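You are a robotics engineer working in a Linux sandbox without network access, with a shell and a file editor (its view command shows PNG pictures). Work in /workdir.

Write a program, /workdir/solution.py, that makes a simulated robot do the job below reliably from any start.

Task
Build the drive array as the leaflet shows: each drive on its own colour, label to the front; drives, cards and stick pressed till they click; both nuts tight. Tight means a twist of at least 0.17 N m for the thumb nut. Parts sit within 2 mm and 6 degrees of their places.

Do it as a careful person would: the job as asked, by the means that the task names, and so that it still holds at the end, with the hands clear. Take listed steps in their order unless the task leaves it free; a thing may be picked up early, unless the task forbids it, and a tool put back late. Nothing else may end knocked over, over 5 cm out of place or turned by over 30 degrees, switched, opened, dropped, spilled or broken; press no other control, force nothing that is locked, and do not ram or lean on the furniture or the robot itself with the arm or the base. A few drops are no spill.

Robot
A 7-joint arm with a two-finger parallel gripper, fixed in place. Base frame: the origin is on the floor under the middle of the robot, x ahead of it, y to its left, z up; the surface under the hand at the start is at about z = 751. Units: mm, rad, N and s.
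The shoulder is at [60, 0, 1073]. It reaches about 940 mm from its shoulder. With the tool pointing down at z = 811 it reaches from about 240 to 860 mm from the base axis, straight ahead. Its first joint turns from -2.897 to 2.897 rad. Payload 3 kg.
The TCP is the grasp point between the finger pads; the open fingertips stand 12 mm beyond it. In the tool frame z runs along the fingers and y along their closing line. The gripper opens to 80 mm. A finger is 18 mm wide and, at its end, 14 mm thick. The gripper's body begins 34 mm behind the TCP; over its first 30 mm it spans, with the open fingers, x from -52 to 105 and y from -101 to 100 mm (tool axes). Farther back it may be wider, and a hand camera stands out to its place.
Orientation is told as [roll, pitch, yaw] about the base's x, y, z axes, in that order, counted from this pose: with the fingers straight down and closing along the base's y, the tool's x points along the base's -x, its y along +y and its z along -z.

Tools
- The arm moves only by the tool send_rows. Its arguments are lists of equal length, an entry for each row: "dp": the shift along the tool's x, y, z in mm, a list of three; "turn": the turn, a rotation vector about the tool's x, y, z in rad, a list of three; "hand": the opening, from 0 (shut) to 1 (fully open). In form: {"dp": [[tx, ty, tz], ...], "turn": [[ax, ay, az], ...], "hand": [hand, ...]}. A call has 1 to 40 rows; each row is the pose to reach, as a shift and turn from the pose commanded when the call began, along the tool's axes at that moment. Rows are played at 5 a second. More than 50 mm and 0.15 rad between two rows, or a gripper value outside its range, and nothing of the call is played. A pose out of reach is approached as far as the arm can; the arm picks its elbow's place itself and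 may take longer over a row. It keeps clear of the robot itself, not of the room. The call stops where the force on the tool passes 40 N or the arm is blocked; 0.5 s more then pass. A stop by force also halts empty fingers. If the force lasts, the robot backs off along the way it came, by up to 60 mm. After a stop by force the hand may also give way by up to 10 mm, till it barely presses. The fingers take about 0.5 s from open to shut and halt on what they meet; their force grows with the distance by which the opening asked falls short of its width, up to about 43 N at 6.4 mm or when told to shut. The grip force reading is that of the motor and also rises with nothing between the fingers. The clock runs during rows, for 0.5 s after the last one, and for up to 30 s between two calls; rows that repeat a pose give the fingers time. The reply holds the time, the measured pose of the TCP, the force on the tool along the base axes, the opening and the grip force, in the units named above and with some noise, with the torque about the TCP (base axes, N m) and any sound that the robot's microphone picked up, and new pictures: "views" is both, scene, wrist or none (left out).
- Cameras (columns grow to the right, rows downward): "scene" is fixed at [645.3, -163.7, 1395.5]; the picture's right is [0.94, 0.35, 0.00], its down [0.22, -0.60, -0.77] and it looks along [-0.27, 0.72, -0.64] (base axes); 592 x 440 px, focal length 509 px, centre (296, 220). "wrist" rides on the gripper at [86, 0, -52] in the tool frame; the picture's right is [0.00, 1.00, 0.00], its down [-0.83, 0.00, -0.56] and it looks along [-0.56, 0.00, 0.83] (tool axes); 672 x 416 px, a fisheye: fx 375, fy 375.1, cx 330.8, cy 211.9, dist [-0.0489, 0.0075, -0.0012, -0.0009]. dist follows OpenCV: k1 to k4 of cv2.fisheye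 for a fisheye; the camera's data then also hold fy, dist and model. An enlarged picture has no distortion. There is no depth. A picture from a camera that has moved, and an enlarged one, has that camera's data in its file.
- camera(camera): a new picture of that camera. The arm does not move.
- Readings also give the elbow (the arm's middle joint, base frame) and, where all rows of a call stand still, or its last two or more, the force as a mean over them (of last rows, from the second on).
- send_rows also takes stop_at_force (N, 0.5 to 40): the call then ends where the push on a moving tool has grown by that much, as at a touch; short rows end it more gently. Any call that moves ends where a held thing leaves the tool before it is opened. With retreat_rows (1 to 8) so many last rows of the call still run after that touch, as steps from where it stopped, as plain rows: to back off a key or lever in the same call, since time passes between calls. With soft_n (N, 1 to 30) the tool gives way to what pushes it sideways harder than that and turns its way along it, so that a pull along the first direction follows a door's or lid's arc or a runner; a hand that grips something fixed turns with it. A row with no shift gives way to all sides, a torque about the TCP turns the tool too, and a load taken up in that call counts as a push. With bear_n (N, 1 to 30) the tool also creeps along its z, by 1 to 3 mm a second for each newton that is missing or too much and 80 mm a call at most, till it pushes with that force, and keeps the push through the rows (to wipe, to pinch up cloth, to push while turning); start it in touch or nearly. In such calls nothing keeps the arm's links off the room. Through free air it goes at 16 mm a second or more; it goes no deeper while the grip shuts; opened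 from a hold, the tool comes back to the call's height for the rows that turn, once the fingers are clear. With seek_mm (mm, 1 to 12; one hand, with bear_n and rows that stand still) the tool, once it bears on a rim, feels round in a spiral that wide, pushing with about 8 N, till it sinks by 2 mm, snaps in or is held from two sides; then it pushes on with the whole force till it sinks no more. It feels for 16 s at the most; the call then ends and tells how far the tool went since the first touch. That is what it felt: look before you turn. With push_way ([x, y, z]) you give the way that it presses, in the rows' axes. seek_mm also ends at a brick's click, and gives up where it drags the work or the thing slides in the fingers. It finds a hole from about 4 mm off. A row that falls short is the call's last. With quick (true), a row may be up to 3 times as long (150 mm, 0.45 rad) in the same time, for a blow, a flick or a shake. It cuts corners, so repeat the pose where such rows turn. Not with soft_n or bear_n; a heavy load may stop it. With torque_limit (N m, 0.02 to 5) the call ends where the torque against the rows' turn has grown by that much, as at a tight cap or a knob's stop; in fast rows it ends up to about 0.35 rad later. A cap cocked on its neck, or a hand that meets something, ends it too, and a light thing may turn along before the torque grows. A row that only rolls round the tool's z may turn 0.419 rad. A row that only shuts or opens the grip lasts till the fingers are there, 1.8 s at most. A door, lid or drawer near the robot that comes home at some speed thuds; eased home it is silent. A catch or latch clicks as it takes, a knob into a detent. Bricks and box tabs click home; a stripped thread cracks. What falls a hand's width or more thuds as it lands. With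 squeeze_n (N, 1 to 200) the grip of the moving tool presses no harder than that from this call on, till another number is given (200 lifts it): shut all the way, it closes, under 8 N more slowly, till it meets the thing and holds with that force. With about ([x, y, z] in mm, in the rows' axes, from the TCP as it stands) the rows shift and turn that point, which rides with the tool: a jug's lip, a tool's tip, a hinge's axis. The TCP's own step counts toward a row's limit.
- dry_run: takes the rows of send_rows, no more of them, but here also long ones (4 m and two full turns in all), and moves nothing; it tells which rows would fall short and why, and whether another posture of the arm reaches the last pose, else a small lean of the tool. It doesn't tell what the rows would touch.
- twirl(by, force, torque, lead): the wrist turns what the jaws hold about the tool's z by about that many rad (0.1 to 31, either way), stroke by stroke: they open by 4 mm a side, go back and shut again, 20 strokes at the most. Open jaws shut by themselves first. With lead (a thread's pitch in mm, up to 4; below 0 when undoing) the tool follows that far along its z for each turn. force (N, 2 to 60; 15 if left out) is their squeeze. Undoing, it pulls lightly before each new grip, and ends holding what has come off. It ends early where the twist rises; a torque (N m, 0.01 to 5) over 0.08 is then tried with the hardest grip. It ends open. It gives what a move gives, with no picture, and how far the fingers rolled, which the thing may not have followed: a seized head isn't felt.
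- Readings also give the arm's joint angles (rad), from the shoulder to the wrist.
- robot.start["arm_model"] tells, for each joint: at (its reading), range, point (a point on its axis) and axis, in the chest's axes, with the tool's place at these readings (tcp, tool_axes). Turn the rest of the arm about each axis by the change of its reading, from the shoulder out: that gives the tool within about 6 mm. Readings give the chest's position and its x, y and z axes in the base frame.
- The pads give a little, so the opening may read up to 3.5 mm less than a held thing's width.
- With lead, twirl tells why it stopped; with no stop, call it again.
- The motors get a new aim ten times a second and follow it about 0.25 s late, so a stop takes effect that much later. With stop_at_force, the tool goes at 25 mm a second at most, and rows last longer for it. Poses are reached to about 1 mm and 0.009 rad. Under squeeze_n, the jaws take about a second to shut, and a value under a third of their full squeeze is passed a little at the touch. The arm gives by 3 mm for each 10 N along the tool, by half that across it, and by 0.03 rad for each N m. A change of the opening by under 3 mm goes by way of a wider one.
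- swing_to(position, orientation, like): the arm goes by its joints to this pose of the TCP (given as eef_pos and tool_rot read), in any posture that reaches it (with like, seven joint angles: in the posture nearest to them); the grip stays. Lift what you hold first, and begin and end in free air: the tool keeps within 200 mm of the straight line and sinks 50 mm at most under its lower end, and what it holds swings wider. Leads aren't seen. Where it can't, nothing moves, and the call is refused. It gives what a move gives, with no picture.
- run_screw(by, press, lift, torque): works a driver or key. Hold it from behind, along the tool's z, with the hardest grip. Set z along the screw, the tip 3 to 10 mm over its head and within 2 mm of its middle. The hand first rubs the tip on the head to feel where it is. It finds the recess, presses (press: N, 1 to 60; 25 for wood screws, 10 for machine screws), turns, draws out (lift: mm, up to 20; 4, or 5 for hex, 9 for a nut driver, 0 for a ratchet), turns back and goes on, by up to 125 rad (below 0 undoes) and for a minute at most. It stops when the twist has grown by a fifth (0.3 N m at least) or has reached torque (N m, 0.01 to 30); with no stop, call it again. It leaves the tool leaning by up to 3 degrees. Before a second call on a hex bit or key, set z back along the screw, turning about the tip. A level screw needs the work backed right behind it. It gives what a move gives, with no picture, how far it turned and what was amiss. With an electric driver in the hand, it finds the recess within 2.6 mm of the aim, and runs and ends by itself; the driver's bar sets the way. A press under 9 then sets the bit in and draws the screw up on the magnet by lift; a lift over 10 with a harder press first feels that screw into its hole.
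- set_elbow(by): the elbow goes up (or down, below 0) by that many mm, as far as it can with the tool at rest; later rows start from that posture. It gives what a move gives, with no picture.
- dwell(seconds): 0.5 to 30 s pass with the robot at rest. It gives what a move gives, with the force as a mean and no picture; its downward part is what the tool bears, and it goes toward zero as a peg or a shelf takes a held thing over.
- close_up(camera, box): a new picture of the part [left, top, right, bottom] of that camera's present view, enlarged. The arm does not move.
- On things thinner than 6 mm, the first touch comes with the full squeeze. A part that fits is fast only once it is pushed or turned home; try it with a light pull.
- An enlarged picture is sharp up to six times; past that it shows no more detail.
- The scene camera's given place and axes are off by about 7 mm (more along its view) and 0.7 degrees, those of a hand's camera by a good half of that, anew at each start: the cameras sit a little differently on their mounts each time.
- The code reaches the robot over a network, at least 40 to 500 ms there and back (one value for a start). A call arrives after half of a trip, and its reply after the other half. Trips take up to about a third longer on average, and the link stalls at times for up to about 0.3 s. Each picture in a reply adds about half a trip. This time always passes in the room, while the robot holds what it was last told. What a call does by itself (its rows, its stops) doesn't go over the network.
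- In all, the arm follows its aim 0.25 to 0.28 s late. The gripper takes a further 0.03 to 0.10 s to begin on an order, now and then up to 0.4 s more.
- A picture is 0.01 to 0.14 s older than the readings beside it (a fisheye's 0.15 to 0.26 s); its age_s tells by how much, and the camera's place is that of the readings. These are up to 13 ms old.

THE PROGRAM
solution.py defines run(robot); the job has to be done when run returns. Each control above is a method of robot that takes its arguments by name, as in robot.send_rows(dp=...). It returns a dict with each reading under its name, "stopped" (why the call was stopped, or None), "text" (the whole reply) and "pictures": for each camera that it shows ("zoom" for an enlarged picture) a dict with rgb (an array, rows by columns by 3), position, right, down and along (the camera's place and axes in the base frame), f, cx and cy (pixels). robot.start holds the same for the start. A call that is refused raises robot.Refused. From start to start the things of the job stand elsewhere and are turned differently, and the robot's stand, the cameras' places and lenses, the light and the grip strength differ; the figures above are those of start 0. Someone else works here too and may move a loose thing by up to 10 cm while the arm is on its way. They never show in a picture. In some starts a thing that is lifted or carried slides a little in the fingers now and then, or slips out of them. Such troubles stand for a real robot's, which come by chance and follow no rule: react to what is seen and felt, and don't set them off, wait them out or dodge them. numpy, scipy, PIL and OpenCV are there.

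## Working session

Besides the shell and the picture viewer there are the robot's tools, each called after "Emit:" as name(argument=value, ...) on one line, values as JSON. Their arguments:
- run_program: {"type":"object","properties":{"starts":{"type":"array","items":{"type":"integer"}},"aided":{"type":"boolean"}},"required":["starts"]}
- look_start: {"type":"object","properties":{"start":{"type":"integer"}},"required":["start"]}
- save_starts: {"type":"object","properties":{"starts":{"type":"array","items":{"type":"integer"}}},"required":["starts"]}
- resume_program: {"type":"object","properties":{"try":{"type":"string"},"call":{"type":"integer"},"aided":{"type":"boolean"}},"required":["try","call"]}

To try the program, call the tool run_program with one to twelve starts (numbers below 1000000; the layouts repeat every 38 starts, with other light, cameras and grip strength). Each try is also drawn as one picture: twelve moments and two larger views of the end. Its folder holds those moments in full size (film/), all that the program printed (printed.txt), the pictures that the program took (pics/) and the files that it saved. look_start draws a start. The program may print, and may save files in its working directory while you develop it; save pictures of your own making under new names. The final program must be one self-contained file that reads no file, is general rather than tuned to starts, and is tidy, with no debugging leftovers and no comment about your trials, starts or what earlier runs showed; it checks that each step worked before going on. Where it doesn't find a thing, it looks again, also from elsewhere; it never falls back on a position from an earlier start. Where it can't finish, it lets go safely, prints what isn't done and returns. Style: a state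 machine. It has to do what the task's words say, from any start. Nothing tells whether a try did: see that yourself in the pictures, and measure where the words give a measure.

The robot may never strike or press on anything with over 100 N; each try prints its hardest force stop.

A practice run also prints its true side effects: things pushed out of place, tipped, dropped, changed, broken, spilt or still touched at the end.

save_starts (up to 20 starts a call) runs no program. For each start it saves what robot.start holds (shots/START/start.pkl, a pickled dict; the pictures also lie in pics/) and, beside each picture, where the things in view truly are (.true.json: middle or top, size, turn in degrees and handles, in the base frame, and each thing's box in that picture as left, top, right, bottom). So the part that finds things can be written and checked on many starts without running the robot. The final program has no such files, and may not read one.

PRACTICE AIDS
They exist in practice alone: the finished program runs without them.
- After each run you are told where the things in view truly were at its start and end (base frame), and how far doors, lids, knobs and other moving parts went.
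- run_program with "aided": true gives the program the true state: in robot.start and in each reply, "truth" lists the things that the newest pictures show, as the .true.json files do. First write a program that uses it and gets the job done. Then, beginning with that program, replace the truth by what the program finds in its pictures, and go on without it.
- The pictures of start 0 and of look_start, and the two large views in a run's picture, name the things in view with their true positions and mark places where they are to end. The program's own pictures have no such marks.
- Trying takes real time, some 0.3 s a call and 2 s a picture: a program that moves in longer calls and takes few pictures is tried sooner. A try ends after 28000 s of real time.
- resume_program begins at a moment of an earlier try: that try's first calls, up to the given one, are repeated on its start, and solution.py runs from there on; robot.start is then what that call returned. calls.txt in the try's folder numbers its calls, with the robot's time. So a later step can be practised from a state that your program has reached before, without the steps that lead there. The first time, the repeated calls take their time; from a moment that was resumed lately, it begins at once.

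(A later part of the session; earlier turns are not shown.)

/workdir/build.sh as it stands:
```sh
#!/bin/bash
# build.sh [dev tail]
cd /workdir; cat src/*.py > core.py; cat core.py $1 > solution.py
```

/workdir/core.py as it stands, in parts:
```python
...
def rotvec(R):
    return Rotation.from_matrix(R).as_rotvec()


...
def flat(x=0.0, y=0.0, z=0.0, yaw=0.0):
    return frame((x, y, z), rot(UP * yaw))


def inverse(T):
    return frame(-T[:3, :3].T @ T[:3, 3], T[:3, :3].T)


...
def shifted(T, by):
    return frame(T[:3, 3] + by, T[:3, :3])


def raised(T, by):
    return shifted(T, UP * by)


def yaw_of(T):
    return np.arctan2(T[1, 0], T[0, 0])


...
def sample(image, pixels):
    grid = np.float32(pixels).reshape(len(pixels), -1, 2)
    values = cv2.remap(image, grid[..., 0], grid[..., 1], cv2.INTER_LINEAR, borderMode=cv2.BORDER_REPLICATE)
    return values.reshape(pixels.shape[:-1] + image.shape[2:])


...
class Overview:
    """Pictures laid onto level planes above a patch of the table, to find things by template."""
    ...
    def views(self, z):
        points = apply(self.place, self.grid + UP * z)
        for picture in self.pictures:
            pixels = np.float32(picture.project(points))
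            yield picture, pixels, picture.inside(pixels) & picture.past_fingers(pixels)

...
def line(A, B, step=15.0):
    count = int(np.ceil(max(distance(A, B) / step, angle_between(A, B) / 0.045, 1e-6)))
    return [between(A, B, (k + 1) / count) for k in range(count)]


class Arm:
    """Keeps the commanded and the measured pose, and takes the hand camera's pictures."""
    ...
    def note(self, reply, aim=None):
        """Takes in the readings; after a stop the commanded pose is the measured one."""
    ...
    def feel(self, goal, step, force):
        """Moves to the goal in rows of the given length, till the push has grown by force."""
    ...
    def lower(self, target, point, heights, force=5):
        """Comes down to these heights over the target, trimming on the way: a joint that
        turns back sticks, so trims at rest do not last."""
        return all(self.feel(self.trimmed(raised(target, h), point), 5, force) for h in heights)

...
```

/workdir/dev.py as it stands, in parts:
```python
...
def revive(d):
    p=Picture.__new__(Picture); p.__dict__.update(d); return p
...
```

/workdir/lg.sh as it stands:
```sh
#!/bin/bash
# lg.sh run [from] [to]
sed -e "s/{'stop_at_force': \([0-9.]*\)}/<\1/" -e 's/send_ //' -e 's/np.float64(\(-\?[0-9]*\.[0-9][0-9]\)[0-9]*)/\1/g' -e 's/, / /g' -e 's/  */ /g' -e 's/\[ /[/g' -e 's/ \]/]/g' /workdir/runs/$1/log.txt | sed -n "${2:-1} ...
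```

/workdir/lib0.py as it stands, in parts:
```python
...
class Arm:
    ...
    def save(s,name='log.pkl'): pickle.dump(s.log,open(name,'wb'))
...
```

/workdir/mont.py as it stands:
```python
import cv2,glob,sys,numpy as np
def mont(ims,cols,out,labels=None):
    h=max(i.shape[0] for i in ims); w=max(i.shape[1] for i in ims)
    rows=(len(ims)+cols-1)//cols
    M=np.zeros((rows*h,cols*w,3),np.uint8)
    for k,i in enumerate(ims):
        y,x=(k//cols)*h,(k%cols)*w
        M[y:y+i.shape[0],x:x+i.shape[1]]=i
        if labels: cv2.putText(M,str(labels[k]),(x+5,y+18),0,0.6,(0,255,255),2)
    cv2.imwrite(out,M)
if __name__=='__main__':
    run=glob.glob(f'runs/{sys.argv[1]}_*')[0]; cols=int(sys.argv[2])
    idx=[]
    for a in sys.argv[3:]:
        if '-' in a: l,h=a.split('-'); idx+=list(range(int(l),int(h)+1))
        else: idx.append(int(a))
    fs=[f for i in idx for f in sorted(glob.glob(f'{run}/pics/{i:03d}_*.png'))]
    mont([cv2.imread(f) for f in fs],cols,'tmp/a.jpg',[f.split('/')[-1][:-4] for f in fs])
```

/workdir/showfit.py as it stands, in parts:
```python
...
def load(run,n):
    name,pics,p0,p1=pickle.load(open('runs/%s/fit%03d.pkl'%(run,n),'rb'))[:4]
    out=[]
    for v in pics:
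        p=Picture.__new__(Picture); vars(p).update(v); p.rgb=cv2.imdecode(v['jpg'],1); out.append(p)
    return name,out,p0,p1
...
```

Emit:
resume_program(try="018_start9", call=175)

```text
start 9: the program ran to its end; ended at 340 s after 13 calls; force stops 0; side effects: none; picture: runs/021_start9/film.png
truly, at the start (base frame, mm): array chassis middle [400.0, 394.0, 826.0], turned 141.0 degrees; guide comb middle [-30.0, 569.0, 782.0], turned 91.0 degrees; long sleeve middle [84.0, 686.0, 780.0], turned 134.0 degrees; guide comb middle [221.0, 704.0, 782.0], turned 28.0 degrees; long sleeve middle [272.0, 636.0, 780.0], turned 127.0 degrees; top plate middle [84.0, 404.0, 762.0], turned 44.0 degrees; black fan middle [390.0, 199.0, 782.0], turned -101.0 degrees; white dust filter middle [614.0, 206.0, 788.0], turned -42.0 degrees; purple cache battery middle [296.0, 327.0, 773.0], turned -99.0 degrees; red array drive middle [181.0, 569.0, 813.0], turned -52.0 degrees; yellow array drive middle [134.0, 532.0, 813.0], turned -52.0 degrees; green array drive middle [204.0, 588.0, 813.0], turned -52.0 degrees; blue array drive middle [157.0, 550.0, 813.0], turned -52.0 degrees; thumb nut middle [85.0, 600.0, 762.0], turned -157.0 degrees; thumb nut middle [249.0, 263.0, 762.0], turned 25.0 degrees; red controller card middle [529.0, 249.0, 790.0], turned -42.0 degrees
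truly, at the end (base frame, mm): array chassis middle [400.0, 394.0, 826.0], turned 141.0 degrees; guide comb middle [-30.0, 569.0, 782.0], turned 91.0 degrees; guide comb middle [221.0, 704.0, 782.0], turned 28.0 degrees; long sleeve middle [272.0, 636.0, 780.0], turned 127.0 degrees; top plate middle [84.0, 404.0, 762.0], turned 44.0 degrees; black fan middle [330.0, 433.0, 796.0], turned -39.0 degrees; white dust filter middle [305.0, 454.0, 796.0], turned 141.0 degrees; purple cache battery middle [507.0, 354.0, 787.0], turned -39.0 degrees; red array drive middle [181.0, 569.0, 813.0], turned -52.0 degrees; yellow array drive middle [134.0, 532.0, 813.0], turned -52.0 degrees; green array drive middle [204.0, 588.0, 813.0], turned -52.0 degrees; blue array drive middle [157.0, 550.0, 813.0], turned -52.0 degrees; thumb nut middle [85.0, 600.0, 762.0], turned -157.0 degrees; thumb nut middle [249.0, 263.0, 762.0], turned 25.0 degrees; red controller card middle [461.0, 344.0, 802.0], turned 140.0 degrees; teal memory module middle [468.0, 306.0, 781.0], turned -40.0 degrees
elbow [330.6, 432.5, 937.4] [0.005, 0.119, 2.456] [2.855, -0.435, -1.787, 2.285, -0.703, 0.918, -0.922] mine [ 1.038  0.093  2.326 -0.171  0.753 -1.291] real 0.8 sim 1.9 ['out of reach, approached as far as the arm can: row 1']
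elbow [330.8, 432.4, 937.4] [0.004, 0.119, 2.456] [2.854, -0.435, -1.787, 2.285, -0.705, 0.918, -0.92] mine [ 1.037  0.093  2.327 -0.172  0.752 -1.291] real 0.5 sim 0.9 ['out of reach, approached as far as the arm can: row 1']
swing [-0.4, 560.1, 999.7] [-0.002, 0.0, 1.002] [1.705, 0.126, -0.028, 2.103, 0.003, 0.915, 0.674] mine [ 1.679  0.125  2.104 -0.002  0.915  0.678] real 1.5 sim 3.9 []
still [-0.1, 560.0, 999.8] [-0.002, 0.0, 1.004] [1.705, 0.124, -0.028, 2.105, 0.003, 0.915, 0.672] mine [ 1.678  0.124  2.104 -0.002  0.915  0.675] real 0.3 sim 1.0 []
swing [200.1, 249.9, 1000.0] [0.002, 0.197, 2.498] [1.155, -0.749, 0.007, 2.927, -0.22, 1.023, -1.215] mine [ 1.162 -0.75   2.927 -0.224  1.024 -1.213] real 1.2 sim 3.5 []
still [200.1, 249.8, 1000.0] [0.002, 0.197, 2.496] [1.155, -0.749, 0.007, 2.927, -0.22, 1.023, -1.215] mine [ 1.162 -0.75   2.927 -0.224  1.025 -1.212] real 0.3 sim 1.0 []
swing [599.9, 200.1, 1000.0] [0.002, 0.0, -1.201] [0.353, 0.159, 0.003, 2.059, -0.002, 0.923, 1.557] mine [0.355 0.157 2.059 0.    0.923 1.556] real 1.1 sim 4.7 []
still [600.0, 200.1, 999.8] [0.002, 0.0, -1.199] [0.353, 0.159, 0.003, 2.059, -0.002, 0.922, 1.555] mine [0.355 0.158 2.059 0.    0.923 1.554] real 0.9 sim 1.1 []
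swing [200.3, 250.3, 1000.5] [0.003, 0.002, -0.598] [1.023, -0.789, 0.04, 2.955, 0.037, 0.972, 1.63] mine [ 1.059 -0.789  2.954  0.002  0.973  1.656] real 0.6 sim 2.4 []
still [200.4, 250.4, 1000.4] [0.001, 0.003, -0.598] [1.023, -0.787, 0.038, 2.955, 0.037, 0.974, 1.628] mine [ 1.058 -0.787  2.953  0.004  0.974  1.654] real 0.3 sim 1.1 []
pic 1.1
pic 0.6
```

```bash
cd /workdir
ls runs/021_start9/pics | tail -6; python3 -c "
from PIL import Image
import glob
f=sorted(glob.glob('runs/021_start9/pics/*zoom.png'))[-2:]
ims=[Image.open(x) for x in f]; print([i.size for i in ims])
c=Image.new('RGB',(sum(i.size[0] for i in ims),max(i.size[1] for i in ims))); x=0
for i in ims: c.paste(i,(x,0)); x+=i.size[0]
c.save('tmp/v.png'); print(open(f[0].replace('png','json')).read())"
```

```text
224_scene.json
224_scene.png
225_zoom.json
225_zoom.png
226_zoom.json
226_zoom.png
[(592, 440), (592, 440)]
{"position": [452.8, -592.1, 1620.6], "right": [0.9916, 0.1295, 0.0], "down": [0.077, -0.5898, -0.8039], "along": [-0.1041, 0.7971, -0.5948], "f": 2659.6, "cx": 142.0, "cy": 70.4, "age_s": 0.029}
```

View /workdir/tmp/v.png

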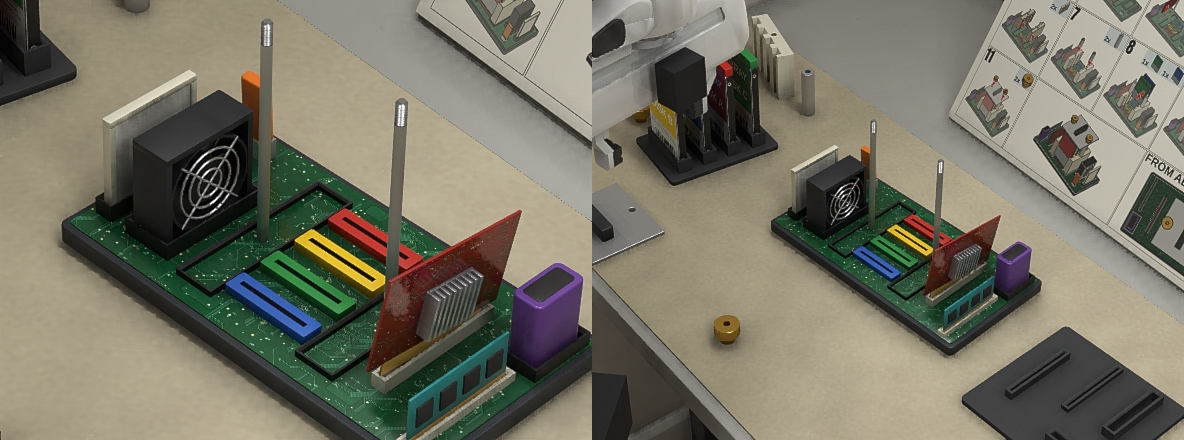

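```bash
cd /workdir && cat > probe1.py <<'EOF'

import time
np.set_printoptions(precision=1, suppress=True, linewidth=220)
def run(robot):
    robot.start['pictures']={'wrist':None}; arm=Arm(robot); arm.grip=0
    T0=arm.read; C=flat(*T0[:3,3],np.radians(140.58)); Ci=inverse(C)
    def where(): return (Ci@arm.read)[:3,3]+[0,0,12]
    def go(off):
        arm.rows([raised(arm.aim,h) for h in (4,8,12,16,20)]+[raised(arm.aim,22)]*2)
        arm.lower(shifted(T0,C[:3,:3]@[off[0],off[1],0]),np.zeros(3),(10,5,0))
        return where()
    for off in ((0,0),(1,0),(2,0),(-1,0),(-2,0),(0,2),(0,-2)):
        for name in ('plain7','plain18','soft'):
            a=go(off)
            rows=line(arm.aim,raised(arm.aim,-18),1)
            if name=='soft': arm.rows(rows,soft_n=1.5,stop_at_force=12)
            else: arm.feel(raised(arm.aim,-18),1,int(name[5:]))
            print(off,name,a,'->',where(),np.degrees(rotvec(arm.read[:3,:3]@T0[:3,:3].T)),Ci[:3,:3]@arm.force,(arm.stopped or '')[:17])
            if where()[2]<3 and name!='soft': break
    a=go((3,1)); r=robot.send_rows(dp=[[0,0,0]]*3,turn=[[0,0,0]]*3,hand=[0]*3,bear_n=10,seek_mm=5); arm.note(r)
    print('seek',a,where(),Ci[:3,:3]@arm.force,r['t'],[l for l in r['text'].split('\n')[9:] if not l.startswith(('chest','joint','elbow'))])
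    arm.rows([arm.aim]*4); print(where(),Ci[:3,:3]@arm.force)
EOF
./build.sh probe1.py
```

```text
(no output)
```

Emit:
resume_program(try="018_start9", call=123)

```text
start 9: the program ran to its end; ended at 368 s after 81 calls; force stops 0; side effects: arr filter is still touched; picture: runs/022_start9/film.png
truly, at the start (base frame, mm): array chassis middle [400.0, 394.0, 826.0], turned 141.0 degrees; guide comb middle [-30.0, 569.0, 782.0], turned 91.0 degrees; long sleeve middle [84.0, 686.0, 780.0], turned 134.0 degrees; guide comb middle [221.0, 704.0, 782.0], turned 28.0 degrees; long sleeve middle [272.0, 636.0, 780.0], turned 127.0 degrees; top plate middle [84.0, 404.0, 762.0], turned 44.0 degrees; black fan middle [390.0, 199.0, 782.0], turned -101.0 degrees; white dust filter middle [614.0, 206.0, 788.0], turned -42.0 degrees; purple cache battery middle [296.0, 327.0, 773.0], turned -99.0 degrees; red array drive middle [181.0, 569.0, 813.0], turned -52.0 degrees; yellow array drive middle [134.0, 532.0, 813.0], turned -52.0 degrees; green array drive middle [204.0, 588.0, 813.0], turned -52.0 degrees; blue array drive middle [157.0, 550.0, 813.0], turned -52.0 degrees; thumb nut middle [85.0, 600.0, 762.0], turned -157.0 degrees; thumb nut middle [249.0, 263.0, 762.0], turned 25.0 degrees; red controller card middle [529.0, 249.0, 790.0], turned -42.0 degrees
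truly, at the end (base frame, mm): array chassis middle [400.0, 394.0, 826.0], turned 141.0 degrees; guide comb middle [-30.0, 569.0, 782.0], turned 91.0 degrees; long sleeve middle [84.0, 686.0, 780.0], turned 134.0 degrees; long sleeve middle [272.0, 636.0, 780.0], turned 127.0 degrees; top plate middle [84.0, 404.0, 762.0], turned 44.0 degrees; black fan middle [390.0, 199.0, 782.0], turned -101.0 degrees; white dust filter middle [305.0, 453.0, 796.0], turned 141.0 degrees; purple cache battery middle [507.0, 354.0, 787.0], turned -39.0 degrees; red array drive middle [181.0, 569.0, 813.0], turned -52.0 degrees; yellow array drive middle [134.0, 532.0, 813.0], turned -52.0 degrees; green array drive middle [204.0, 588.0, 813.0], turned -52.0 degrees; blue array drive middle [157.0, 550.0, 813.0], turned -52.0 degrees; thumb nut middle [85.0, 600.0, 762.0], turned -157.0 degrees; thumb nut middle [249.0, 263.0, 762.0], turned 25.0 degrees; red controller card middle [461.0, 344.0, 802.0], turned 140.0 degrees; teal memory module middle [468.0, 306.0, 781.0], turned -40.0 degrees
(0, 0) plain7 [-1.   0.5 11.9] -> [ 0.1 -0.2 -0.3] [0. 0. 0.] [0.2 0.8 0.7] stopped in row 16
(1, 0) plain7 [ 0.8 -1.6 12.2] -> [ 0.8 -1.4  8.6] [-0.1  0.1  0. ] [0.  0.9 0.8] stopped in row 8:
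(1, 0) plain18 [ 1.   0.5 13.4] -> [ 0.8 -0.4 -0.5] [0. 0. 0.] [-1.7  1.4 12. ] 
(2, 0) plain7 [ 2.3  0.3 11.4] -> [2.2 0.1 9.6] [0. 0. 0.] [-0.2  0.2  0. ] stopped in row 4:
(2, 0) plain18 [ 1.7  0.2 11.8] -> [ 1.1 -0.  -0.4] [-0.1 -0.3  0.2] [-2.3  1.1 13. ] 
(-1, 0) plain7 [-1.9 -0.4 11.9] -> [-1.7 -0.9  9.6] [ 0.  -0.2  0.1] [ 0.7 -0.4  1.6] stopped in row 7:
(-1, 0) plain18 [-1.1 -0.1 11. ] -> [-0.2 -1.  -0.5] [0.2 0.  0.3] [ 2.5  2.7 13.1] 
(-2, 0) plain7 [-2.6  1.1 12. ] -> [-2.9  0.4  9.6] [ 0.  -0.2  0.1] [-0.3 -0.3  1.6] stopped in row 8:
(-2, 0) plain18 [-2.1  0.6 12.7] -> [-1.6 -0.6  9.6] [ 0.  -0.2  0.1] [0.5 0.4 2.6] stopped in row 12
(-2, 0) soft [-1.1  0.6 12.1] -> [-0.3 -0.4 -0.4] [ 0.1 -0.   0.2] [0.4 0.3 1.5] stopped in row 18
(0, 2) plain7 [-0.1  2.5 12.3] -> [1.1 3.2 9.6] [-0.1  0.2  0.2] [ 1.1 -0.1  0.3] stopped in row 7:
(0, 2) plain18 [-1.2  1.  11.3] -> [ 0.2  0.1 -0.6] [0.3 0.1 0.3] [ 0.5 -1.8 12.8] 
(0, -2) plain7 [-0.1 -2.4 12.6] -> [ 0.3 -1.7  8.6] [0.2 0.1 0.2] [-0.3  1.   0.5] stopped in row 8:
(0, -2) plain18 [ 0.4 -2.2 12.8] -> [-0.1 -1.4  8.4] [0.2 0.1 0.2] [-0.1  1.4  2.5] stopped in row 12
(0, -2) soft [ 0.3 -3.1 12. ] -> [ 0.4 -3.5  9.3] [ 0.5 -0.2  0.1] [-0.4 -0.1  1.4] stopped in row 9:
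seek [ 2.9  0.9 11.2] [ 0.3 -0.2 -0.2] [-0.4 -0.   6.8] 366.5 ['the tool went since the first touch: [2.6, -0.9, -9.8]', 'stopped in row 3: it sank and bears again, or is held from two sides; the commanded pose is now the measured one']
[ 0.5 -0.3 -0.2] [0.  0.2 0.5]
```

```bash
cd /workdir
cat > t14.py <<'EOF'
from dev import *
from PIL import Image
z=pickle.load(open('tmp/snap0_9.pkl','rb')); pics=[revive(d) for d in z['pics']]
P={p['name']:p['pose'] for p in z['parts']}
out=[]
for ref,size in (('red controller card',260),('red drive',260)):
    T=P[ref]; T=flat(*T[:2,3],752,yaw_of(T))
    for n,p in P.items():
        q=inverse(T)@p
        if np.linalg.norm(q[:2,3])<130: print(ref,'|',n,q[:3,3],np.degrees(yaw_of(q)).round())
    ov=Overview(pics,T,(size,size),0.4)
    ims=np.array([np.where(seen[...,None],sample(p.rgb,px),np.nan) for p,px,seen in ov.views(6)],np.float32)
    im=np.uint8(255*(np.nan_to_num(np.nanmedian(ims,0))/255)**0.6).copy()
    for k in range(-120,121,20):
        i=int((k+size/2)/0.4); cv2.line(im,(i,0),(i,8),(255,0,0)); cv2.line(im,(0,i),(8,i),(255,0,0)); cv2.putText(im,str(k),(i-12,20),0,.35,(255,0,0)); cv2.putText(im,str(k),(10,i+4),0,.35,(255,0,0))
    out.append(im)
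Image.fromarray(np.hstack(out)).save('tmp/v.png')
EOF
./build.sh; python3 t14.py 2>/dev/null
```

```text
red controller card | memory card [40.01 24.71  5.68] -179.0
red controller card | red controller card [0.   0.   4.88] -0.0
red controller card | dust filter [87.18 27.43  5.97] -179.0
red controller card | orange stick [ 65.2  -45.26   5.84] -177.0
red drive | second sleeve [  4.47 113.95  -0.45] -171.0
red drive | green drive [-0.03 30.15  5.93] 0.0
red drive | blue drive [  0.22 -29.72   6.01] 0.0
red drive | yellow drive [  0.02 -60.34   5.77] 0.0
red drive | red drive [0.   0.   5.97] -0.0
red drive | second thumb nut [-83.54 -56.91  -0.46] -173.0
```

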